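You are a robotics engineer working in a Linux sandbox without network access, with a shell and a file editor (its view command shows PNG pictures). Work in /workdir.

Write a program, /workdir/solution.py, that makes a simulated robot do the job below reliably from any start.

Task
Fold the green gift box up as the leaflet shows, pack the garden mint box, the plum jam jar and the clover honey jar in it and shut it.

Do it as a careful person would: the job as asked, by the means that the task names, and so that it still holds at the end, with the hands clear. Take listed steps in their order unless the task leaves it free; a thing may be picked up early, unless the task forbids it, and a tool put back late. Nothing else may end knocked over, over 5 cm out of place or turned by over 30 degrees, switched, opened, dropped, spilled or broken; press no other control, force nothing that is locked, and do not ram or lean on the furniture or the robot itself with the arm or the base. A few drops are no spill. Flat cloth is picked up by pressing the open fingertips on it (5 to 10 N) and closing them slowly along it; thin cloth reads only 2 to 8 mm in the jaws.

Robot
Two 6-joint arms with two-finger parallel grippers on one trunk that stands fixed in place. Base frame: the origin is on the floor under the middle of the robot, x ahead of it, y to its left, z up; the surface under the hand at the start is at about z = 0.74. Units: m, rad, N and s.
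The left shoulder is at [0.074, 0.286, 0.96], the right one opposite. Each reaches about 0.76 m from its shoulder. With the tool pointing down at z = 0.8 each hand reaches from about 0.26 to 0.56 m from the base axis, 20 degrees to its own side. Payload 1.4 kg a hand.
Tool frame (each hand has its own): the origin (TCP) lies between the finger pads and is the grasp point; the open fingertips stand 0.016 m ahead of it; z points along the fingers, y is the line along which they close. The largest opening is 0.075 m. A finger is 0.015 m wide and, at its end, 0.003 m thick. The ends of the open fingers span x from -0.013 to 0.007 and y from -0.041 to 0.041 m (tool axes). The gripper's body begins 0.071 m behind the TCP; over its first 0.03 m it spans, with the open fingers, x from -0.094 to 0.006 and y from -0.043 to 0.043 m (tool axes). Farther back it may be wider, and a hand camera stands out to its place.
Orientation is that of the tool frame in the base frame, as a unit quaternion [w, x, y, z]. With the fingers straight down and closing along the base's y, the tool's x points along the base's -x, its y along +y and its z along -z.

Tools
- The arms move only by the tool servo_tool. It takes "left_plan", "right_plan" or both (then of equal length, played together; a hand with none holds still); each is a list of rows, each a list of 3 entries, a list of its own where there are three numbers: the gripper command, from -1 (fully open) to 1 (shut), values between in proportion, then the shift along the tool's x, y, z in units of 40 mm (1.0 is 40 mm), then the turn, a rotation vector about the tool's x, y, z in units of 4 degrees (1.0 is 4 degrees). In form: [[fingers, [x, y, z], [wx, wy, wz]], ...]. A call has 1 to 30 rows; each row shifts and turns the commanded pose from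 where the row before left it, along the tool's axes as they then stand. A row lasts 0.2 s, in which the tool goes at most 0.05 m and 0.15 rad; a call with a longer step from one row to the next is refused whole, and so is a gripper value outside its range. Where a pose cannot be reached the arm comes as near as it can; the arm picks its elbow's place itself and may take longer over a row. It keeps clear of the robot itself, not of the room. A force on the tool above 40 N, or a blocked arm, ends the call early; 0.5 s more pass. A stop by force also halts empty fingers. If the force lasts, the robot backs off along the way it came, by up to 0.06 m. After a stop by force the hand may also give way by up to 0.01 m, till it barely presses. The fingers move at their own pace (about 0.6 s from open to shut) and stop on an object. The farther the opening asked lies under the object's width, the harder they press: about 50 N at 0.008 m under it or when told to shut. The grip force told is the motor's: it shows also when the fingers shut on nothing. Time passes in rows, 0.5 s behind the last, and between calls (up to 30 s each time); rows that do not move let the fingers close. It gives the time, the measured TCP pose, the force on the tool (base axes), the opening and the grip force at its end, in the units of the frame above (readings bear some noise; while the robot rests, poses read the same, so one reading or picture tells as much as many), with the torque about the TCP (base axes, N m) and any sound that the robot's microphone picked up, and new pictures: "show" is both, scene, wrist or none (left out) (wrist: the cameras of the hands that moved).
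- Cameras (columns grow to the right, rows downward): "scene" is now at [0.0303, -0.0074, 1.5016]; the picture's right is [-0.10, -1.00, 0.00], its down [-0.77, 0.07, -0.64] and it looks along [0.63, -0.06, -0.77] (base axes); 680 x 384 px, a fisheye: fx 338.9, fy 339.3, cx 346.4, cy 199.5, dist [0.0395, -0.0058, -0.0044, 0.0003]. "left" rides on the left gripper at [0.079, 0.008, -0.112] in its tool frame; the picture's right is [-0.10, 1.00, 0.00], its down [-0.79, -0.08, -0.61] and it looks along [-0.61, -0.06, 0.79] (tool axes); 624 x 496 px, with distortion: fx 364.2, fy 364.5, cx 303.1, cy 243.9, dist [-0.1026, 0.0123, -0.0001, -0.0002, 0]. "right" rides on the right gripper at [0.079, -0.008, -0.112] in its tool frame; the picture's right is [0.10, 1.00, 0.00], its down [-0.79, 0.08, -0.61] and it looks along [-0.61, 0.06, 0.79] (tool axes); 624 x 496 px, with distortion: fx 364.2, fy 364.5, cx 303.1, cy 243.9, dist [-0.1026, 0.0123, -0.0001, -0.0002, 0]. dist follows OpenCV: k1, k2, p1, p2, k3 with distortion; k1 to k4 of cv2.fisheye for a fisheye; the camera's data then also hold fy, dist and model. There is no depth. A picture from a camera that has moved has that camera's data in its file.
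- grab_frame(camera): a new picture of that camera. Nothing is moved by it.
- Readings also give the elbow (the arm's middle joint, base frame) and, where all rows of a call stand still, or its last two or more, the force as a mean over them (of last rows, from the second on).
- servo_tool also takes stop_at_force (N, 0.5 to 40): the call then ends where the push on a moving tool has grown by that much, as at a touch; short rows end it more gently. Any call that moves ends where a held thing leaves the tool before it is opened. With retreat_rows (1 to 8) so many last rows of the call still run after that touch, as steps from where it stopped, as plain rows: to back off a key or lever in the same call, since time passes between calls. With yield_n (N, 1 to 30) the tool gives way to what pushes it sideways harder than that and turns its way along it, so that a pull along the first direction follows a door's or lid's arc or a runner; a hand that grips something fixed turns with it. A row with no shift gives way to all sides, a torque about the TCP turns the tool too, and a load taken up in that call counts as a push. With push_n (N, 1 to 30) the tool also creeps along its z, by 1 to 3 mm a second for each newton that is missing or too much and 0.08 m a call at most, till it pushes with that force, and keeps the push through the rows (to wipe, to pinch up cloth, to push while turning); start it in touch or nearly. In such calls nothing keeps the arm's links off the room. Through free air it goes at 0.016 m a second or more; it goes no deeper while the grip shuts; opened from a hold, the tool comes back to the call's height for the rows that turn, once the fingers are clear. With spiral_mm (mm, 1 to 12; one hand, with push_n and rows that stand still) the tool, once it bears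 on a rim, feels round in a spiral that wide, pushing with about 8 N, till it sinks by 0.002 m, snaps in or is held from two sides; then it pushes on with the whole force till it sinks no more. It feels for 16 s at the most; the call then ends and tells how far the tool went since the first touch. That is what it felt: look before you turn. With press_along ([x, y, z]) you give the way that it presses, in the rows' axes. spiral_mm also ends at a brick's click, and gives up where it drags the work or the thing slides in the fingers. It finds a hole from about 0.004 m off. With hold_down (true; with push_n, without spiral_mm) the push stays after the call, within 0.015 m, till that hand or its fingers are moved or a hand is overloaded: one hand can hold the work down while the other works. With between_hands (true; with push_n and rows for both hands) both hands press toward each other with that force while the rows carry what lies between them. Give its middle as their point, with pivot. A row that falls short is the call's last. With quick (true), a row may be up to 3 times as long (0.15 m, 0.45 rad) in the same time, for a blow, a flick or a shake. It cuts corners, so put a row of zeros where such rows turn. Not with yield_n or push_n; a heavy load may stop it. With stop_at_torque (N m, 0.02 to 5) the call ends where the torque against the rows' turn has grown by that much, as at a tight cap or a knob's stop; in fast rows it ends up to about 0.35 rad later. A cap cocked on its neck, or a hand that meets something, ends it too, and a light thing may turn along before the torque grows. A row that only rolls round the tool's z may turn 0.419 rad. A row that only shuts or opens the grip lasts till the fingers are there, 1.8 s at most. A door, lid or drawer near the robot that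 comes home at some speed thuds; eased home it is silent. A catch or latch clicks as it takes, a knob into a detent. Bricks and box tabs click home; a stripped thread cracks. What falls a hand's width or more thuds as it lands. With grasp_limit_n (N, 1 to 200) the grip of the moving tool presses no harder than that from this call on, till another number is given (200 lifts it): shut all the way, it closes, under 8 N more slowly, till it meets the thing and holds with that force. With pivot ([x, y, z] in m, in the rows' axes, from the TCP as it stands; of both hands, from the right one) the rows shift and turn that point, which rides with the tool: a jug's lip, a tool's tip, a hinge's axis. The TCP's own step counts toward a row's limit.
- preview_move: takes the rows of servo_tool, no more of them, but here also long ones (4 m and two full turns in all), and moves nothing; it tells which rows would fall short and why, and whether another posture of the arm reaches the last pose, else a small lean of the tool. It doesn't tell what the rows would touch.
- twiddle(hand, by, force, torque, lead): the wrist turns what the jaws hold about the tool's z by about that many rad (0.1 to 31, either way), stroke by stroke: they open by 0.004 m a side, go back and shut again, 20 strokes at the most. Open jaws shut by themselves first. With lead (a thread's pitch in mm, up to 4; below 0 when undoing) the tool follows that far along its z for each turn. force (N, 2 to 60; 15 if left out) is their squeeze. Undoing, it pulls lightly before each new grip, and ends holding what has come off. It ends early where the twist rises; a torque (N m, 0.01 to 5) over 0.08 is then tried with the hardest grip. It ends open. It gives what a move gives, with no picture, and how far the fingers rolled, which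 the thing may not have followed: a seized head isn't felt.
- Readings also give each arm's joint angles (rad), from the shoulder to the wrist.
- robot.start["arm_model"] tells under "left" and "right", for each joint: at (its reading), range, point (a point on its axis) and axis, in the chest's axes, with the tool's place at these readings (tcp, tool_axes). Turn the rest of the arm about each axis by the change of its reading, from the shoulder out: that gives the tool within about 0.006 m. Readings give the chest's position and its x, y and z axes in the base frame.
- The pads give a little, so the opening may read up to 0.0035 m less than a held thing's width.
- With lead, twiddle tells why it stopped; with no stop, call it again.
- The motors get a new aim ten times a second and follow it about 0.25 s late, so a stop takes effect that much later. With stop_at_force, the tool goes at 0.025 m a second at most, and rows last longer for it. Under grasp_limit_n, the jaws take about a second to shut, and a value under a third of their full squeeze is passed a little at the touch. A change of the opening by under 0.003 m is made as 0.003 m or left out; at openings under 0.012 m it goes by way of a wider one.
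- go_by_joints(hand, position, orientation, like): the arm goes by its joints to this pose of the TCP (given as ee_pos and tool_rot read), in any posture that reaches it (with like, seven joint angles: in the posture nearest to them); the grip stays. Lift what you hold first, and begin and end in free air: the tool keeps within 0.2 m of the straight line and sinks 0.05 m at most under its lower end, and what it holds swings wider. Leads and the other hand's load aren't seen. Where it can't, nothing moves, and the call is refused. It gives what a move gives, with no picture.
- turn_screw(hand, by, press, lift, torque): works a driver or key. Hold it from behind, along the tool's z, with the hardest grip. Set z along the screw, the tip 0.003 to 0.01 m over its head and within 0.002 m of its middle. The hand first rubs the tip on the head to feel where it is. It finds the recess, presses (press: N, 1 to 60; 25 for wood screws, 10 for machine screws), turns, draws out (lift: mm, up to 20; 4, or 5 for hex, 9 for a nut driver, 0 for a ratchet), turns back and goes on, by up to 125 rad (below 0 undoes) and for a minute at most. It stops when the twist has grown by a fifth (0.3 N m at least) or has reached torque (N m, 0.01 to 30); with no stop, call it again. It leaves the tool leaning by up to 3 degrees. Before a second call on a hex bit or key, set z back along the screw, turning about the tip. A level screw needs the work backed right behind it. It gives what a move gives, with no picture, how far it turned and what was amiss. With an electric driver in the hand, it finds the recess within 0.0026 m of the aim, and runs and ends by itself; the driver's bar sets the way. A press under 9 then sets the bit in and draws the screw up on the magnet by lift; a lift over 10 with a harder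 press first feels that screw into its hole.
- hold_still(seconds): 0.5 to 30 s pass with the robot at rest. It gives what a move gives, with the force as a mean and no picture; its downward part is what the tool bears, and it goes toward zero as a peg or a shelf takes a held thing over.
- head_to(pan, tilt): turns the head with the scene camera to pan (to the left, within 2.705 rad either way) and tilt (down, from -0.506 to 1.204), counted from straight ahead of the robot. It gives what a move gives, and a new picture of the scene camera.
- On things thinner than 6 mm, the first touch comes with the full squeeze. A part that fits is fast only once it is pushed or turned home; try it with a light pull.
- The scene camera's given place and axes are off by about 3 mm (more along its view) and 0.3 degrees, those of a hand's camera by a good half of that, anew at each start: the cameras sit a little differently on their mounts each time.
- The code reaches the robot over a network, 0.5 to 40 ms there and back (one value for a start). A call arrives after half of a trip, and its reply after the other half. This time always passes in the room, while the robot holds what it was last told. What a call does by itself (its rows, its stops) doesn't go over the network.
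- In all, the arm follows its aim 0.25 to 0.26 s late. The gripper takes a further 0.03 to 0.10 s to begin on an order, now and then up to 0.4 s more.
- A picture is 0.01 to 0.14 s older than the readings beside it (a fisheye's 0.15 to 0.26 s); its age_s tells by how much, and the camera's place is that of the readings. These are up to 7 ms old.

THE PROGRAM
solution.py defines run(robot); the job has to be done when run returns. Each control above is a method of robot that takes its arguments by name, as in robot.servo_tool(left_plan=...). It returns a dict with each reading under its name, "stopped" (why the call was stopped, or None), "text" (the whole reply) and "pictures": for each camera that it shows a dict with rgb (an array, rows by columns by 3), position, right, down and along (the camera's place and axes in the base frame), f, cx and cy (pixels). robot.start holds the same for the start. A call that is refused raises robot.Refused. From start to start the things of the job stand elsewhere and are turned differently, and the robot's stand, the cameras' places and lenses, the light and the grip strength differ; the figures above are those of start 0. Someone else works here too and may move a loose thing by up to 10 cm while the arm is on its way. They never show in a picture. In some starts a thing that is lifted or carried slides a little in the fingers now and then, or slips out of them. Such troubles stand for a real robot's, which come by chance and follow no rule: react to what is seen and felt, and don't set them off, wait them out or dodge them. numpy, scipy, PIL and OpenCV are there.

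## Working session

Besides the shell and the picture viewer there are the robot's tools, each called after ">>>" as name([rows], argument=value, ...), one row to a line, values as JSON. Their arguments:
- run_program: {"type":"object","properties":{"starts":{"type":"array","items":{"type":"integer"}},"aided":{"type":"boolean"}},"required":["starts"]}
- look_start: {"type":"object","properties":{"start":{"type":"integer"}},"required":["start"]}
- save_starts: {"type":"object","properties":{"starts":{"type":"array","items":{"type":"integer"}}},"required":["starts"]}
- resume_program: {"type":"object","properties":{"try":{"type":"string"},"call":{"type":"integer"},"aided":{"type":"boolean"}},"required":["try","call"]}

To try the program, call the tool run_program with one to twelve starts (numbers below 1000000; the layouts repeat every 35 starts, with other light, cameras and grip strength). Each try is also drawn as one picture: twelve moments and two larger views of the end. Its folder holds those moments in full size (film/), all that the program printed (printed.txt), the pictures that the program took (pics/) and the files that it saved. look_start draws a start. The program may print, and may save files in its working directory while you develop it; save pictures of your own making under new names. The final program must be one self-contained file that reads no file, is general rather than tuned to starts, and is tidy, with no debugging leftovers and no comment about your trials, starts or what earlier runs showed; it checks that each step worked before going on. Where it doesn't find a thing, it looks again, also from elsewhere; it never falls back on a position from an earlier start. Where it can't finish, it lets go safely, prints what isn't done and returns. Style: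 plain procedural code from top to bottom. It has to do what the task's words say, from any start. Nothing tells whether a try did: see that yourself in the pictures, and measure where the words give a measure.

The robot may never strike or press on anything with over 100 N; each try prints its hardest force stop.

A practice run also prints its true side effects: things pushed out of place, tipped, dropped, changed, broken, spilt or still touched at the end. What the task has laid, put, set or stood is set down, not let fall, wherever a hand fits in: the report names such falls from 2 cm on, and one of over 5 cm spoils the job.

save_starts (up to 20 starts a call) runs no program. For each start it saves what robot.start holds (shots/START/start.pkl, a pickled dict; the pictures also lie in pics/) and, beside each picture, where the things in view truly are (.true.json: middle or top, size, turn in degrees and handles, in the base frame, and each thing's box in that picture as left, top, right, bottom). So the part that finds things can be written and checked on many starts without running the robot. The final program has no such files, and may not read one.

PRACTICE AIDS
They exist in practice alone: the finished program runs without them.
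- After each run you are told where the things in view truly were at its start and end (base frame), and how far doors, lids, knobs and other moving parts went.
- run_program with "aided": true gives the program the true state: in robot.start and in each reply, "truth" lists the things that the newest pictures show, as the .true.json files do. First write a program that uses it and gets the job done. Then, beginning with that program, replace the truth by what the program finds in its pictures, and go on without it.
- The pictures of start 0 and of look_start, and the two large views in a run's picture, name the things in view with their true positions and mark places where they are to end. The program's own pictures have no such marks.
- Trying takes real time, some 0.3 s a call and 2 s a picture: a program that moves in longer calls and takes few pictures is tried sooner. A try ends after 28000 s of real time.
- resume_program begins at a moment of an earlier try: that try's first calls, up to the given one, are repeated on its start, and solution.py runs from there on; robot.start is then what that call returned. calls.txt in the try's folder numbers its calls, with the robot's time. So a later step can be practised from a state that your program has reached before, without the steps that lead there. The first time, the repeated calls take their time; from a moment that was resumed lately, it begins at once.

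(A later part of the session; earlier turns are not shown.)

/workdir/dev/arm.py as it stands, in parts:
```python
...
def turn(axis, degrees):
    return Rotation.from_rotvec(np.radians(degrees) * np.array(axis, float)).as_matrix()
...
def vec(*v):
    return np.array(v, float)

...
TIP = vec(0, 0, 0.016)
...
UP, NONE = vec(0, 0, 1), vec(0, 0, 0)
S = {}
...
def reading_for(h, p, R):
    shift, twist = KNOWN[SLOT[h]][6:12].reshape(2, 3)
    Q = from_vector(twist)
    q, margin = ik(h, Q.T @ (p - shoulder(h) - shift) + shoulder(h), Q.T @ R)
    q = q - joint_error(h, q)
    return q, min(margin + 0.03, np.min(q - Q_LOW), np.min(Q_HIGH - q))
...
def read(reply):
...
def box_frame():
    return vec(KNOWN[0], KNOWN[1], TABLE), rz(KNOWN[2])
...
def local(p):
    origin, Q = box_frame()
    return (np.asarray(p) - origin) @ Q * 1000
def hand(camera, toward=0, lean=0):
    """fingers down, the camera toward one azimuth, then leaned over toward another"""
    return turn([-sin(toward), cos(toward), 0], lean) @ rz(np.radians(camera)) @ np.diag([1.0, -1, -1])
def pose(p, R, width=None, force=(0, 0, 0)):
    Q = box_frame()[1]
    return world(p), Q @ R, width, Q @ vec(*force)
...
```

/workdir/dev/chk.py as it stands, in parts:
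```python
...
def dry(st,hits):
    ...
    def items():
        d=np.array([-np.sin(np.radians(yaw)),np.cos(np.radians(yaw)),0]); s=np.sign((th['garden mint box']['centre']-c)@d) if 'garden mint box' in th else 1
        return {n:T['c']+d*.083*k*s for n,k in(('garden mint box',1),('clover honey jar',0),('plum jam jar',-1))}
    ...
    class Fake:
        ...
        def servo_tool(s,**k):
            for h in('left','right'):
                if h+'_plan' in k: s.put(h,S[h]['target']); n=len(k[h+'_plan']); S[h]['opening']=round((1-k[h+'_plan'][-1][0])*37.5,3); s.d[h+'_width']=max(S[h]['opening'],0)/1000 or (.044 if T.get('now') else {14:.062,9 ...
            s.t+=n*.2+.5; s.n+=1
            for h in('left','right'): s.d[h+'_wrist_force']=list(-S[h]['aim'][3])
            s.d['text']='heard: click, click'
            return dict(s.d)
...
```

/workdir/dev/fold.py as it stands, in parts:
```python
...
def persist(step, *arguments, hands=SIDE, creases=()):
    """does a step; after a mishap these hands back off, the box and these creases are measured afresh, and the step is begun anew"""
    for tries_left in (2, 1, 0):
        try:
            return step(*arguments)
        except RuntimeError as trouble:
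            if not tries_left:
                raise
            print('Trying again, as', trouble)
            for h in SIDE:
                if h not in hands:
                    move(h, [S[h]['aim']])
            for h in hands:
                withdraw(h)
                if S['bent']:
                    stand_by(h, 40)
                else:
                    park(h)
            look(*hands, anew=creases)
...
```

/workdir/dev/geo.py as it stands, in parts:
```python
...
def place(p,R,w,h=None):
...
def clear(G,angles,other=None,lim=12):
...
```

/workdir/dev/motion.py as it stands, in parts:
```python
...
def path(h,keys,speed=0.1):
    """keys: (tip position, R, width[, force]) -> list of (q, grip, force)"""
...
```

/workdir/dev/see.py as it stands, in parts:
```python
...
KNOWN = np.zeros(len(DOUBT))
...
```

>>> run_program(starts=[1,22,28,24], aided=true)

```text
start 1: the program ran to its end; ended at 521 s after 485 calls; force stops 0; side effects: gift box is still touched; gift box front is still touched; picture: runs/082_start1/film.png
truly, at the start (base frame, m): green gift box middle [0.317, 0.13, 0.741], turned -52.0 degrees; garden mint box middle [0.27, -0.373, 0.758], turned 156.0 degrees; green gift box inside top [0.32, 0.132, 0.743], turned -52.0 degrees; plum jam jar middle [0.336, -0.221, 0.764], turned 156.0 degrees; clover honey jar middle [0.303, -0.297, 0.764], turned 156.0 degrees; preserves tray middle [0.302, -0.298, 0.745], turned 156.0 degrees; green gift box front wall middle [0.246, 0.074, 0.741], turned to 0.0 degrees (shut 90.0, open 0.0); green gift box right front ear middle [0.321, -0.021, 0.741], turned to -0.0 degrees (shut 90.0, open 0.0); green gift box right outer wall middle [0.397, 0.028, 0.741], turned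 to -0.0 degrees (shut 90.0, open 0.0); green gift box right wall top middle [0.419, 0.0, 0.741], turned to 0.0 degrees (shut 90.0, open 0.0); green gift box left front ear middle [0.172, 0.17, 0.741], turned to -0.0 degrees (shut 90.0, open 0.0); green gift box right inner wall middle [0.44, -0.027, 0.741], turned to 0.0 degrees (shut 90.0, open 0.0); green gift box back wall middle [0.388, 0.186, 0.741], turned to -0.0 degrees (shut 90.0, open 0.0); green gift box right back ear middle [0.462, 0.09, 0.741], turned to 0.0 degrees (shut 90.0, open 0.0); green gift box left outer wall middle [0.236, 0.232, 0.741], turned to -0.0 degrees (shut 90.0, open 0.0); green gift box left wall top middle [0.215, 0.259, 0.741], turned to -0.0 degrees (shut 90.0, open 0.0)
truly, at the end (base frame, m): green gift box middle [0.356, 0.175, 0.742], turned -79.0 degrees; garden mint box middle [0.27, -0.373, 0.758], turned 156.0 degrees; green gift box inside top [0.36, 0.175, 0.743], turned -79.0 degrees; plum jam jar middle [0.336, -0.221, 0.764], turned 156.0 degrees; clover honey jar middle [0.303, -0.297, 0.764], turned 156.0 degrees; green gift box right front ear middle [0.292, 0.038, 0.742], turned to 0.0 degrees (shut 90.0, open 0.0); green gift box front wall middle [0.268, 0.157, 0.742], turned to 0.0 degrees (shut 90.0, open 0.0); green gift box right outer wall middle [0.381, 0.047, 0.742], turned to 0.0 degrees (shut 90.0, open 0.0); green gift box left inner wall middle [0.318, 0.367, 0.755], turned to 26.0 degrees (shut 90.0, open 0.0); green gift box right inner wall middle [0.394, -0.018, 0.754], turned to 23.5 degrees (shut 90.0, open 0.0); green gift box left wall top middle [0.324, 0.336, 0.742], turned to -0.4 degrees (shut 90.0, open 0.0); green gift box left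 outer wall middle [0.331, 0.302, 0.742], turned to 0.1 degrees (shut 90.0, open 0.0); green gift box right back ear middle [0.462, 0.097, 0.768], turned to 86.6 degrees (shut 90.0, open 0.0); green gift box left back ear middle [0.425, 0.286, 0.768], turned to 86.7 degrees (shut 90.0, open 0.0); green gift box back wall middle [0.445, 0.192, 0.742], turned to 0.0 degrees (shut 90.0, open 0.0); green gift box left front ear middle [0.245, 0.276, 0.742], turned to 0.2 degrees (shut 90.0, open 0.0)
truly, parts that move: green gift box front wall turns from 90 (shut) to 0 (open) degrees: 0 at the start, 0 to 0.3 on the way, 0 at the end; green gift box right front ear turns from 90 (shut) to 0 (open) degrees: -0 at the start, -0 to -0 on the way, 0 at the end; green gift box right outer wall turns from 90 (shut) to 0 (open) degrees: -0 at the start, -0.1 to 0.1 on the way, 0 at the end; green gift box right wall top turns from 90 (shut) to 0 (open) degrees: 0 at the start, -0.5 to 0.1 on the way, -0.4 at the end; green gift box left front ear turns from 90 (shut) to 0 (open) degrees: -0 at the start, -0 to 0.2 on the way, 0.2 at the end; green gift box right inner wall turns from 90 (shut) to 0 (open) degrees: 0 at the start, 0 to 59.2 on the way, 23.5 at the end; green gift box back wall turns from 90 (shut) to 0 (open) degrees: -0 at the start, -0.2 to 0.1 on the way, 0 at the end; green gift box right back ear turns from 90 (shut) to 0 (open) degrees: 0 at the start, 0 to 149 on the way, 86.6 at the end
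RuntimeError: a place is out of the right arm's reach

start 22: the program ran to its end; ended at 1572 s after 1418 calls; force stops 0; side effects: none; picture: runs/082_start22/film.png
truly, at the start (base frame, m): green gift box middle [0.391, 0.318, 0.741], turned -124.0 degrees; garden mint box middle [0.277, -0.127, 0.758], turned 128.0 degrees; green gift box inside top [0.394, 0.316, 0.743], turned -124.0 degrees; plum jam jar middle [0.409, -0.026, 0.764], turned 128.0 degrees; clover honey jar middle [0.343, -0.076, 0.764], turned 128.0 degrees; preserves tray middle [0.341, -0.078, 0.745], turned 128.0 degrees; green gift box front wall middle [0.316, 0.368, 0.741], turned to 0.0 degrees (shut 90.0, open 0.0); green gift box right front ear middle [0.249, 0.268, 0.741], turned to -0.0 degrees (shut 90.0, open 0.0); green gift box right outer wall middle [0.318, 0.21, 0.741], turned to -0.0 degrees (shut 90.0, open 0.0); green gift box right inner wall middle [0.279, 0.153, 0.741], turned to 0.0 degrees (shut 90.0, open 0.0); green gift box right wall top middle [0.298, 0.181, 0.741], turned to 0.0 degrees (shut 90.0, open 0.0); green gift box back wall middle [0.466, 0.267, 0.741], turned to -0.0 degrees (shut 90.0, open 0.0); green gift box right back ear middle [0.397, 0.167, 0.741], turned to 0.0 degrees (shut 90.0, open 0.0); green gift box left front ear middle [0.385, 0.468, 0.741], turned to -0.0 degrees (shut 90.0, open 0.0); green gift box left outer wall middle [0.464, 0.425, 0.741], turned to -0.0 degrees (shut 90.0, open 0.0); green gift box right lid wing middle [0.478, 0.125, 0.741], turned to 0.0 degrees (shut 90.0, open 0.0)
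truly, at the end (base frame, m): green gift box middle [0.386, 0.169, 0.741], turned -91.0 degrees; green gift box left lid wing middle [0.384, 0.253, 0.818], turned to 98.5 degrees (shut 90.0, open 0.0); green gift box left wall top middle [0.388, 0.265, 0.805], turned to 84.2 degrees (shut 90.0, open 0.0); green gift box left outer wall middle [0.388, 0.268, 0.773], turned to 89.6 degrees (shut 90.0, open 0.0); green gift box tuck flap middle [0.321, 0.171, 0.865], turned to 42.7 degrees (shut 90.0, open 0.0); green gift box lid middle [0.396, 0.169, 0.837], turned to 54.4 degrees (shut 90.0, open 0.0); green gift box front wall middle [0.328, 0.171, 0.773], turned to 91.0 degrees (shut 90.0, open 0.0); green gift box back wall middle [0.444, 0.168, 0.773], turned to 91.2 degrees (shut 90.0, open 0.0); green gift box right wall top middle [0.384, 0.074, 0.805], turned to 87.1 degrees (shut 90.0, open 0.0); green gift box right outer wall middle [0.384, 0.071, 0.773], turned to 89.6 degrees (shut 90.0, open 0.0)
truly, parts that move: green gift box front wall turns from 90 (shut) to 0 (open) degrees: 0 at the start, 0 to 156.9 on the way, 91 at the end; green gift box right front ear turns from 90 (shut) to 0 (open) degrees: -0 at the start, -64.7 to 158.2 on the way, 89.5 at the end; green gift box right outer wall turns from 90 (shut) to 0 (open) degrees: -0 at the start, -0 to 90.4 on the way, 89.6 at the end; green gift box right inner wall turns from 90 (shut) to 0 (open) degrees: 0 at the start, 0 to 139.3 on the way, 92.2 at the end; green gift box right wall top turns from 90 (shut) to 0 (open) degrees: 0 at the start, -0.8 to 90.9 on the way, 87.1 at the end; green gift box back wall turns from 90 (shut) to 0 (open) degrees: -0 at the start, -0.1 to 91.2 on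 the way, 91.2 at the end; green gift box right back ear turns from 90 (shut) to 0 (open) degrees: 0 at the start, 0 to 148.8 on the way, 89.5 at the end; green gift box left front ear turns from 90 (shut) to 0 (open) degrees: -0 at the start, -64.7 to 155.1 on the way, 89.5 at the end

start 28: the program ran to its end; ended at 601 s after 458 calls; force stops 0; side effects: gift tray was pushed out of place; gift box is still touched; picture: runs/082_start28/film.png
truly, at the start (base frame, m): green gift box middle [0.466, 0.299, 0.741], turned -109.0 degrees; garden mint box middle [0.408, -0.206, 0.758], turned 167.0 degrees; green gift box inside top [0.47, 0.298, 0.743], turned -109.0 degrees; plum jam jar middle [0.446, -0.044, 0.764], turned 167.0 degrees; clover honey jar middle [0.427, -0.125, 0.764], turned 167.0 degrees; green gift box right front ear middle [0.342, 0.214, 0.741], turned to -0.0 degrees (shut 90.0, open 0.0); green gift box right inner wall middle [0.401, 0.111, 0.741], turned to 0.0 degrees (shut 90.0, open 0.0); green gift box right wall top middle [0.412, 0.143, 0.741], turned to 0.0 degrees (shut 90.0, open 0.0); green gift box right outer wall middle [0.424, 0.176, 0.741], turned to -0.0 degrees (shut 90.0, open 0.0); green gift box front wall middle [0.381, 0.329, 0.741], turned to 0.0 degrees (shut 90.0, open 0.0); green gift box right back ear middle [0.511, 0.156, 0.741], turned to 0.0 degrees (shut 90.0, open 0.0); green gift box back wall middle [0.552, 0.27, 0.741], turned to -0.0 degrees (shut 90.0, open 0.0); green gift box left front ear middle [0.421, 0.443, 0.741], turned to -0.0 degrees (shut 90.0, open 0.0); green gift box right lid wing middle [0.6, 0.136, 0.741], turned to 0.0 degrees (shut 90.0, open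 0.0); preserves tray middle [0.427, -0.127, 0.745], turned 167.0 degrees; green gift box left outer wall middle [0.508, 0.422, 0.741], turned to -0.0 degrees (shut 90.0, open 0.0)
truly, at the end (base frame, m): green gift box middle [0.408, 0.159, 0.741], turned -87.0 degrees; garden mint box middle [0.414, -0.405, 0.758], turned 168.0 degrees; green gift box inside top [0.412, 0.159, 0.743], turned -87.0 degrees; plum jam jar middle [0.447, -0.242, 0.764], turned 169.0 degrees; clover honey jar middle [0.431, -0.324, 0.764], turned 168.0 degrees; green gift box left outer wall middle [0.402, 0.289, 0.742], turned to 0.0 degrees (shut 90.0, open 0.0); green gift box left back ear middle [0.492, 0.26, 0.768], turned to 86.1 degrees (shut 90.0, open 0.0); green gift box left wall top middle [0.4, 0.324, 0.742], turned to -0.2 degrees (shut 90.0, open 0.0); green gift box left front ear middle [0.332, 0.276, 0.769], turned to 0.0 degrees (shut 90.0, open 0.0); green gift box back wall middle [0.499, 0.164, 0.741], turned to 0.0 degrees (shut 90.0, open 0.0); green gift box front wall middle [0.338, 0.155, 0.77], turned to 67.8 degrees (shut 90.0, open 0.0); green gift box left inner wall middle [0.398, 0.355, 0.755], turned to 25.7 degrees (shut 90.0, open 0.0); green gift box left lid wing middle [0.583, 0.277, 0.749], turned to 19.7 degrees (shut 90.0, open 0.0); green gift box right front ear middle [0.344, 0.034, 0.769], turned to -0.9 degrees (shut 90.0, open 0.0); green gift box lid middle [0.588, 0.168, 0.741], turned to -0.0 degrees (shut 90.0, open 0.0); green gift box right back ear middle [0.502, 0.067, 0.768], turned to 86.9 degrees (shut 90.0, open 0.0)
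truly, parts that move: green gift box right front ear turns from 90 (shut) to 0 (open) degrees: -0 at the start, -0.9 to -0 on the way, -0.9 at the end; green gift box right inner wall turns from 90 (shut) to 0 (open) degrees: 0 at the start, 0 to 58.8 on the way, 26.7 at the end; green gift box right wall top turns from 90 (shut) to 0 (open) degrees: 0 at the start, -0.8 to 0.1 on the way, -0.1 at the end; green gift box right outer wall turns from 90 (shut) to 0 (open) degrees: -0 at the start, -0 to 1.2 on the way, 0.4 at the end; green gift box front wall turns from 90 (shut) to 0 (open) degrees: 0 at the start, 0 to 125.3 on the way, 67.8 at the end; green gift box right back ear turns from 90 (shut) to 0 (open) degrees: 0 at the start, 0 to 149.3 on the way, 86.9 at the end; green gift box back wall turns from 90 (shut) to 0 (open) degrees: -0 at the start, -0.2 to -0 on the way, 0 at the end; green gift box left front ear turns from 90 (shut) to 0 (open) degrees: -0 at the start, -0 to -0 on the way, 0 at the end
RuntimeError: the front wall does not stay up

start 24: the program ran to its end; ended at 1265 s after 1053 calls; force stops 0; side effects: none; picture: runs/082_start24/film.png
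truly, at the start (base frame, m): green gift box middle [0.354, 0.13, 0.741], turned -102.0 degrees; garden mint box middle [0.553, -0.182, 0.758], turned -82.0 degrees; green gift box inside top [0.358, 0.129, 0.743], turned -102.0 degrees; plum jam jar middle [0.389, -0.204, 0.764], turned -82.0 degrees; clover honey jar middle [0.471, -0.193, 0.764], turned -82.0 degrees; green gift box right outer wall middle [0.326, 0.003, 0.741], turned to -0.0 degrees (shut 90.0, open 0.0); green gift box front wall middle [0.265, 0.149, 0.741], turned to 0.0 degrees (shut 90.0, open 0.0); green gift box right front ear middle [0.241, 0.03, 0.741], turned to -0.0 degrees (shut 90.0, open 0.0); green gift box right wall top middle [0.319, -0.031, 0.741], turned to 0.0 degrees (shut 90.0, open 0.0); green gift box back wall middle [0.442, 0.111, 0.741], turned to -0.0 degrees (shut 90.0, open 0.0); green gift box right back ear middle [0.415, -0.008, 0.741], turned to 0.0 degrees (shut 90.0, open 0.0); green gift box right inner wall middle [0.311, -0.065, 0.741], turned to 0.0 degrees (shut 90.0, open 0.0); green gift box left outer wall middle [0.381, 0.257, 0.741], turned to -0.0 degrees (shut 90.0, open 0.0); green gift box left front ear middle [0.292, 0.267, 0.741], turned to -0.0 degrees (shut 90.0, open 0.0); green gift box lid middle [0.529, 0.092, 0.741], turned to -0.0 degrees (shut 90.0, open 0.0); green gift box right lid wing middle [0.506, -0.016, 0.741], turned to 0.0 degrees (shut 90.0, open 0.0)
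truly, at the end (base frame, m): green gift box middle [0.415, 0.166, 0.741], turned -88.0 degrees; green gift box left wall top middle [0.412, 0.261, 0.805], turned to 87.7 degrees (shut 90.0, open 0.0); green gift box left outer wall middle [0.412, 0.265, 0.773], turned to 89.6 degrees (shut 90.0, open 0.0); green gift box lid middle [0.415, 0.166, 0.802], turned to 91.1 degrees (shut 90.0, open 0.0); green gift box front wall middle [0.355, 0.164, 0.773], turned to 89.2 degrees (shut 90.0, open 0.0); green gift box back wall middle [0.473, 0.168, 0.773], turned to 91.2 degrees (shut 90.0, open 0.0); preserves tray middle [0.474, -0.197, 0.745], turned -82.0 degrees; green gift box right wall top middle [0.418, 0.071, 0.805], turned to 87.6 degrees (shut 90.0, open 0.0); green gift box right inner wall middle [0.417, 0.075, 0.774], turned to 91.7 degrees (shut 90.0, open 0.0)
truly, parts that move: green gift box right outer wall turns from 90 (shut) to 0 (open) degrees: -0 at the start, -0.1 to 90.4 on the way, 89.6 at the end; green gift box front wall turns from 90 (shut) to 0 (open) degrees: 0 at the start, 0 to 147.1 on the way, 89.2 at the end; green gift box right front ear turns from 90 (shut) to 0 (open) degrees: -0 at the start, -27.9 to 157.3 on the way, 89.5 at the end; green gift box right wall top turns from 90 (shut) to 0 (open) degrees: 0 at the start, -3.1 to 90.7 on the way, 87.6 at the end; green gift box back wall turns from 90 (shut) to 0 (open) degrees: -0 at the start, -0.1 to 91.2 on the way, 91.2 at the end; green gift box right back ear turns from 90 (shut) to 0 (open) degrees: 0 at the start, 0 to 149.5 on the way, 89.5 at the end; green gift box right inner wall turns from 90 (shut) to 0 (open) degrees: 0 at the start, 0 to 140.2 on the way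, 91.7 at the end; green gift box left outer wall turns from 90 (shut) to 0 (open) degrees: -0 at the start, -0 to 90.5 on the way, 89.6 at the end
```

```bash
cd /workdir/dev; W=150 ./pr 082 'Error|Trying|MARK|^!' | grep -v 'raise Run' | cut -c1-130 | tr '\n' ';' | sed 's/MARK //g; s/Trying again, as/RETRY/g; s/== /\n== /g; s/ heard: click, click//g'
```

```text
== 082_start1;lay 247;flaps 309;ears 385;RETRY a place is out of the right arm's reach;RETRY a place is out of the right arm's reach;RuntimeError: a place is out of the right arm's reach;
== 082_start22;lay 159;flaps 207;! #264 pinch:28 STOP stopped in row 2 (left hand): the held thing left the tool; the commanded pose is now the measured one;ears 295;front 396;fears 469;! #566 clamp:1;right 578;RETRY the left outer wall does not stay up;RETRY the left outer wall does not stay up;RETRY the left outer wall does not stay up;RETRY the left outer wall does not stay up;RETRY the left outer wall does not stay up;RETRY the left outer wall does not stay up;! #992 clamp:1;left 1012;pack 1161;wings 1256;RETRY the lid is not shut;lid 1387;tidy 1418;
== 082_start24;lay 193;flaps 242;ears 330;front 429;fears 506;! #601 clamp:1;right 615;! #714 clamp:1;left 731;pack 868;wings 964;lid 1032;tidy 1053;
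== 082_start28;lay 169;flaps 217;ears 300;RETRY the front wall does not stay up;RETRY the front wall does not stay up;RuntimeError: the front wall does not stay up;
```

```bash
cd /workdir/dev; F='s/ (rbe|lbe|rfe|lfe|ro|rt|ri|lo|lt|li|F|B)=(8[4-9]|9[0-2])//g'; ./lk 082_start1 190 400 '^L' | sed -E "$F" | cut -c1-100 | awk 'NR%2'; grep -B8 -m1 'Error' /workdir/runs/082_start1/out.txt | cut -c1-140 | head; grep -A14 'Traceback' /workdir/runs/082_start1/out.txt | grep File | cut -c1-90; ./lk 082_start28 300 400 '^L|^  T|raise_front:1[4-9]' | sed -E "$F" | cut -c1-120
```

```text
L #191 calibrate:4 349 166 -85 err 1 -3 0 218/0 | 
L #219 calibrate:4 349 166 -85 err 1 -3 0 219/0 | 
L #252 pinch:14 349 166 -85 err 1 -3 0 100/0,52/4 ri 0(0) | 
L #269 pinch:14 351 168 -85 err 2 -3 0 209/0,85/2 li 1(0) | ri=24
L #297 pinch:14 350 163 -83 err 1 -4 -0 216/1,57/0 lw 0(0) | ri=24 li=26
L #312 pinch:14 350 164 -83 err 1 -3 0 97/0,80/1 rbe 1(0) | ri=24 lw=19 li=26
L #339 fold_back_ear:19 362 162 -82 err 1 -2 1 159/1,71/2 rbe 88(87) | ri=24 lw=19 li=26
L #356 pinch:14 356 162 -81 err 1 -2 -0 227/0,84/1 lbe 28(27) | ri=24 lw=20 lbe=27 li=26
L #383 fold_back_ear:19 352 168 -79 err 1 -3 0 216/0,75/2 lbe 88(87) | ri=24 lw=20 li=26
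  File "solution.py", line 221, in move
    rows = plan(h, keys, row_counts(h, keys, speed), speed)
  File "solution.py", line 204, in plan
    q = target(h, point, R0 @ from_vector(v * t))
  File "solution.py", line 128, in target
    check(margin > -0.08, "a place is out of the %s arm's reach" % h)
    ~~~~~^^^^^^^^^^^^^^^^^^^^^^^^^^^^^^^^^^^^^^^^^^^^^^^^^^^^^^^^^^^^
  File "solution.py", line 106, in check
    raise RuntimeError(trouble)
  File "solution.py", line 1498, in run
  File "solution.py", line 974, in fold_front
  File "solution.py", line 771, in persist
  File "solution.py", line 908, in raise_front
  File "solution.py", line 850, in pinch
L #305 pinch:14 410 168 -88 err -3 3 -1 158/0,66/1 F 0(-0) | ri=27 li=26 lw=20
L #320 pinch:14 411 165 -88 err -3 2 0 156/0,75/0 F 23(23) | ri=27 F=23 li=26 lw=20
L #336 pinch:14 405 162 -88 err -3 3 -1 194/0,105/2 F 67(67) | ri=27 F=67 li=26 lw=20
L #341 hold_base:3 406 160 -87 err -2 1 -0 264/0,103/3 | ri=27 F=67 li=26 lw=20
L #349 raise_front:10 407 162 -87 err -1 3 -0 157/4,68/0 | ri=27 F=67 li=26 lw=20
 m #355 raise_front:14 r [-14.2 -26.8 70.7] err [5 12 4] F [-0 -2 -2] w 59.8 1.2
 m #356 raise_front:15 r [14.4 4.2 11.1] err [34 8 -31] F [1 -2 3] w 26.9 0.2
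 m #359 raise_front:16 settled r [-16.4 -7.6 41.6] err [3 -3 -0] F [0 -1 -1] w 26.9 0.0
 T #361 raise_front:18 ([0.408, 0.159, 0.741], -87.0, 0) ri=27 F=68 li=26 lw=20
L #365 raise_front:21 406 162 -87 err -2 3 -0 141/0,67/2 F 68(68) lfe -0(0) rfe 3(-1) | ri=27 F=68 li=26 lw=20
L #380 persist:18 405 160 -87 err -3 1 -0 229/0,151/3,156/6 F 68(68) lfe -1(0) rfe -2(-1) | ri=27 F=68 li=26 lw=20
L #384 pinch:14 405 163 -88 err -3 4 -1 180/0,99/3 F 69(68) | ri=27 F=68 li=26 lw=20
L #389 hold_base:3 406 159 -87 err -2 0 0 228/0,118/2 | ri=27 F=68 li=26 lw=20
L #397 raise_front:10 407 163 -87 err -1 4 -0 139/1,70/0 | ri=27 F=68 li=26 lw=20
```

```bash
cd /workdir/dev && ./lk 082_start1 0 200 '^L.*drag|^table' | cut -c1-70 | awk 'NR%2==0 || /table/' ; for s in 22 24 28; do ./pr 082_start$s 'drag_blank:[0-9] |pinch:14.* F |^table' | grep -E '^L|^table' | awk '/table/{print} /drag/{d=$4" "$5" "$6} /pinch/&&!p{print d, "->", $4,$5,$6; p=1}'; done; cat > /tmp/a.py <<'EOF'
import sys; sys.path.insert(0,'/workdir/dev')
import geo
exec(''.join(open('/workdir/dev/'+f).read() for f in ('arm.py','vis.py','see.py','table.py','fold.py')))
S.update(left={},right={})
for ax,lean in ((60,38),(80,38),(85,41),(88,44)):
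  for X in (0.355,0.405):
    out=[]
    for yaw in (-95,-87,-79,-73):
        KNOWN[:3]=X,0.17,np.radians(yaw); geo.KNOWN[:]=KNOWN
        at=(ax,-59); o=vec(0,-1,0); start=62.6+12
        def key(R, d, degrees, z=3, gap=start, width=start, press=0):
            T = turn([-o[1], o[0], 0], -degrees)
            return pose(vec(*at, z) - o * d + T @ (o * gap / 2 + UP * 7 * max(0, -R[2, 0])), T @ R, width, -UP * press)
        p,R,w,_=key(hand(0,0,lean),5,50,3,62,62); q,m=reading_for('right',p-R@TIP,R)
        out.append('%d: %.2f q3=%.0f'%(yaw,m,np.degrees(q[2])))
    c=[]
    for a in (-3,25,40,50):
        p,R,w,_=key(hand(0,0,lean),5,a,3,62,62); G=geo.place(local(p),box_frame()[1].T@R,w,'right')
        c.append(geo.clear({k:v for k,v in G.items() if k[0]!='f'},{'front':a,'right inner':28,'left inner':25,'right back ear':86,'left back ear':86},lim=25))
    print(ax,lean,X,' | '.join(out),c if X<.4 else '')
EOF
python3 /tmp/a.py
```

```text
table [0.188 0.648]
L #57 drag_blank:6 318 126 -52 err 1 -4 0 191/0 | 
L #81 drag_blank:6 335 145 -72 err 2 -3 1 220/0 | 
L #103 drag_blank:6 346 161 -82 err 2 -3 0 225/0 | 
L #125 drag_blank:6 347 163 -83 err 2 -3 0 221/0 | 
L #148 drag_blank:6 347 164 -84 err 1 -3 0 221/0 | 
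L #169 drag_blank:6 349 166 -85 err 1 -3 0 219/0 | 
L #189 drag_blank:6 349 166 -85 err 1 -3 0 220/0 | 
table [0.188 0.684]
370 178 -93 -> 383 177 -93
table [0.224 0.7]
371 163 -94 -> 364 148 -90
table [0.312 0.792]
395 184 -91 -> 410 168 -88
60 38 0.355 -95: 0.50 q3=75 | -87: 0.45 q3=54 | -79: -0.14 q3=14 | -73: -0.70 q3=14 ['cam/right inner 21', 'cam/right inner 17', 'cam/right inner 15', 'plate/table 22, plate/base 20, plate/right outer 19, cam/right inner 12, motor/right back ear 14']
60 38 0.405 -95: 0.50 q3=50 | -87: -0.28 q3=14 | -79: -1.16 q3=14 | -73: -1.78 q3=14 
80 38 0.355 -95: 0.50 q3=79 | -87: 0.44 q3=60 | -79: -0.10 q3=23 | -73: -0.56 q3=14 ['cam/right inner 19', 'cam/right inner 12', 'cam/right inner 10', 'plate/table 22, plate/right back ear 21, plate/right outer 19, cam/right inner 8, motor/right back ear 20']
80 38 0.405 -95: 0.50 q3=57 | -87: -0.09 q3=14 | -79: -1.00 q3=14 | -73: -1.65 q3=14 
85 41 0.355 -95: 0.48 q3=86 | -87: 0.48 q3=67 | -79: 0.07 q3=39 | -73: -0.35 q3=14 ['cam/right inner 18', 'cam/right inner 11', 'cam/right inner 10', 'plate/table 20, plate/right back ear 16, plate/right outer 17, cam/right inner 7']
85 41 0.405 -95: 0.47 q3=66 | -87: 0.16 q3=34 | -79: -0.75 q3=14 | -73: -1.45 q3=14 
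88 44 0.355 -95: 0.46 q3=92 | -87: 0.45 q3=74 | -79: 0.19 q3=48 | -73: -0.28 q3=14 ['cam/table 23, cam/right inner 17', 'cam/right inner 9', 'cam/right inner 8', 'plate/table 19, plate/right back ear 13, plate/right outer 16, cam/right inner 5']
88 44 0.405 -95: 0.45 q3=73 | -87: 0.32 q3=46 | -79: -0.52 q3=14 | -73: -1.26 q3=14 
```

```bash
cd /workdir/dev && ./lk 082_start1 104 124 'drag_blank' | cut -c1-110; F='s/ (rbe|lbe|rfe|ro|rt|ri|F|B)=(8[7-9]|9[0-2])//g'; ./lk 082_start22 396 470 '^  T|ear:1[0-9]' | grep -v '^ m' | sed -E "$F" | cut -c1-120;  ./lk 082_start22 578 660 '^  T|^L|raise_outer:18' | sed -E "$F" | cut -c1-130;  ./lk 082_start24 429 506 '^  T|ear:1[0-9]' | grep -v '^ m' | sed -E "$F" | cut -c1-120; ./lk 082_start24 615 700 '^  T|^L|raise_outer:18' | sed -E "$F" | cut -c1-130
```

```text
L #110 drag_blank:24 346 160 -82 err 2 -4 -0 141/1,72/13,102/24 | 
 m #111 drag_blank:26 l [-121.5 17.1 15] err [-0 -3 0] F [1 -0 1] w 0.0 39.4
 m #111 drag_blank:26 r [123.9 -21.8 14] err [5 -2 -3] F [-1 0 1] w 0.0 38.3
 m #113 drag_blank:27 l [-121.3 15.4 3.4] err [-0 -4 0] F [1 1 6] w 0.0 39.3
 m #113 drag_blank:27 r [123.1 -23.1 4.4] err [4 -3 -0] F [-1 0 6] w 0.0 38.5
 m #114 drag_blank:30 l [-121.3 15.4 3.4] err [-0 -4 0] F [1 1 9] w 0.0 39.3
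 m #114 drag_blank:30 bear 14 l [-121.3 15.4 3.4] err [-0 -4 0] F [1 1 9] w 0.0 39.3
 m #116 drag_blank:30 r [122.6 -23.8 3.6] err [4 -4 -1] F [1 -0 9] w 0.0 39.2
 m #116 drag_blank:30 bear 13 r [122.6 -23.8 3.6] err [4 -4 -1] F [1 -0 9] w 0.0 39.2
 m #118 drag_blank:31 l [-122.8 20.1 3.7] err [1 -30 1] F [1 -6 11] w 0.0 39.4
 m #118 drag_blank:31 r [118.1 -28.4 3.5] err [12 1 -1] F [6 3 11] w 0.0 39.3
 m #120 drag_blank:32 l [-118.4 49.1 92.9] err [5 -1 -0] F [-1 -0 -2] w 0.0 39.7
 m #120 drag_blank:32 r [112.6 -22.9 96.4] err [6 7 2] F [1 0 -2] w 0.0 38.5
 T #419 fold_front_ear:16 ([0.368, 0.168, 0.742], -82.0, 0) rfe=145 ri=21 rbe=86 lfe=-34 li=26 lw=19
L #422 fold_front_ear:18 371 175 -82 err 3 7 -0 238/0,196/28 rfe 82(83) | rfe=83 ri=21 rbe=86 lfe=-34 li=26 lw=19
 T #429 fold_front_ear:16 ([0.368, 0.168, 0.742], -82.0, 0) rfe=155 ri=21 rbe=86 lfe=-34 li=26 lw=19
L #432 fold_front_ear:18 371 175 -82 err 3 7 -0 237/0,194/29 rfe 89(91) | ri=21 rbe=86 lfe=-34 li=26 lw=19
 T #457 fold_front_ear:16 ([0.37, 0.165, 0.742], -90.0, 0) ri=21 rbe=86 lfe=147 li=26 lw=19
L #460 fold_front_ear:18 374 168 -90 err 4 3 0 221/0,139/43 lfe 86(85) | ri=21 rbe=86 lfe=85 li=26 lw=19
L #578 fold_back_and_right:9 361 158 -67 err 4 5 0 292/5,107/11 B 93(90) lid -1(13) lw 1(6) | ro=44 lfe=85 li=26 lid=13 lw=6
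L #582 grip_side:2 361 158 -67 err 4 5 0 231/2,82/5 | lfe=85 li=26 lw=6
L #594 carry:3 362 158 -66 err 5 5 1 233/5 | lfe=85 li=26 lw=6
L #599 carry:3 405 171 -87 err 6 4 1 199/3 | lfe=85 li=26 lw=6
L #605 raise_outer:8 404 170 -87 err 5 3 1 198/4,61/6 | lfe=85 li=26 lw=6
 T #616 raise_outer:15 ([0.399, 0.167, 0.742], -88.0, 0) lfe=85 lo=9 lt=6 li=41 lw=6
 m #618 raise_outer:18 l [-127.7 3.6 111.5] err [-24 -8 -1] F [-13 -1 -0] w 2.4 38.2
 T #620 raise_outer:20 ([0.399, 0.165, 0.754], -87.0, 7) lfe=85 lo=41 lt=10 li=53 lw=12
L #626 raise_outer:24 404 169 -87 err 6 2 0 202/3,66/4 lo 18(19) li 27(27) | lfe=85 lo=19 li=27 lw=10
L #642 persist:18 404 168 -87 err 5 1 0 199/8,125/13 lo 19(19) li 27(27) | lfe=85 lo=19 li=27 lw=10
L #647 raise_outer:8 404 170 -87 err 5 2 -0 209/11,58/4 | lfe=85 lo=19 li=27 lw=10
 T #655 raise_outer:15 ([0.399, 0.168, 0.742], -88.0, 0) lfe=85 lo=24 lt=2 li=30 lw=10
 m #657 raise_outer:18 l [-126.3 7.5 115] err [-23 -4 3] F [-13 -2 1] w 2.4 37.8
 T #659 raise_outer:20 ([0.398, 0.166, 0.754], -86.0, 7) lfe=85 lo=42 lt=10 li=52 lw=19
 T #454 fold_front_ear:16 ([0.363, 0.168, 0.742], -81.0, 0) rfe=148 ri=22 lfe=-13 li=25 lw=19
L #457 fold_front_ear:18 370 173 -81 err 7 5 -0 242/0,235/5 rfe 84(86) | rfe=86 ri=22 lfe=-13 li=25 lw=19
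 T #464 fold_front_ear:16 ([0.363, 0.168, 0.742], -81.0, 0) rfe=153 ri=22 lfe=-13 li=25 lw=19
L #467 fold_front_ear:18 371 173 -82 err 8 5 -1 240/0,196/27 rfe 87(89) | ri=22 lfe=-13 li=25 lw=19
 T #494 fold_front_ear:16 ([0.366, 0.164, 0.742], -90.0, 0) ri=22 lfe=146 li=25 lw=19
L #497 fold_front_ear:18 374 166 -90 err 8 2 -0 226/0,170/21 lfe 86(84) | ri=22 lfe=84 li=25 lw=19
L #615 fold_back_and_right:9 356 159 -66 err 9 3 1 296/4,128/9 B 93(90) lid -2(0) lw 8(11) | ro=43 lfe=83 li=25 lw=11
L #619 grip_side:2 356 160 -66 err 9 4 1 228/3,85/5 | lfe=83 li=25 lw=11
L #630 carry:3 357 157 -66 err 10 4 -0 227/2 | lfe=83 li=25 lw=11
L #635 carry:3 406 168 -88 err 10 3 0 204/6 | lfe=83 li=25 lw=11
L #641 raise_outer:8 406 167 -88 err 10 2 0 212/12,72/4 | lfe=83 li=25 lw=11
 T #652 raise_outer:15 ([0.396, 0.165, 0.741], -88.0, 0) lo=9 lfe=83 li=40 lt=7 lw=11
 m #655 raise_outer:18 l [-112.9 5.2 107] err [-9 -7 -5] F [-7 -1 -2] w 2.4 33.7
 T #657 raise_outer:20 ([0.395, 0.164, 0.744], -87.0, 2) B=86 lo=72 lfe=88 li=30 lt=4 lw=75
L #664 raise_outer:24 404 166 -86 err 9 1 1 166/46,59/30 lo 35(34) li 27(27) | B=86 lo=34 lfe=84 lid=-10 li=27 lw=38
L #677 roll_side:11 405 168 -88 err 10 3 -1 143/15 lo 91(88) li 17(81) | B=85 lo=88 lfe=89 lid=-10 li=81 lt=14 lw=102
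L #682 latch_side:4 405 168 -88 err 10 3 -1 109/16 | B=85 lo=90 lfe=90 lid=-10 li=139 lt=13 lw=77
```

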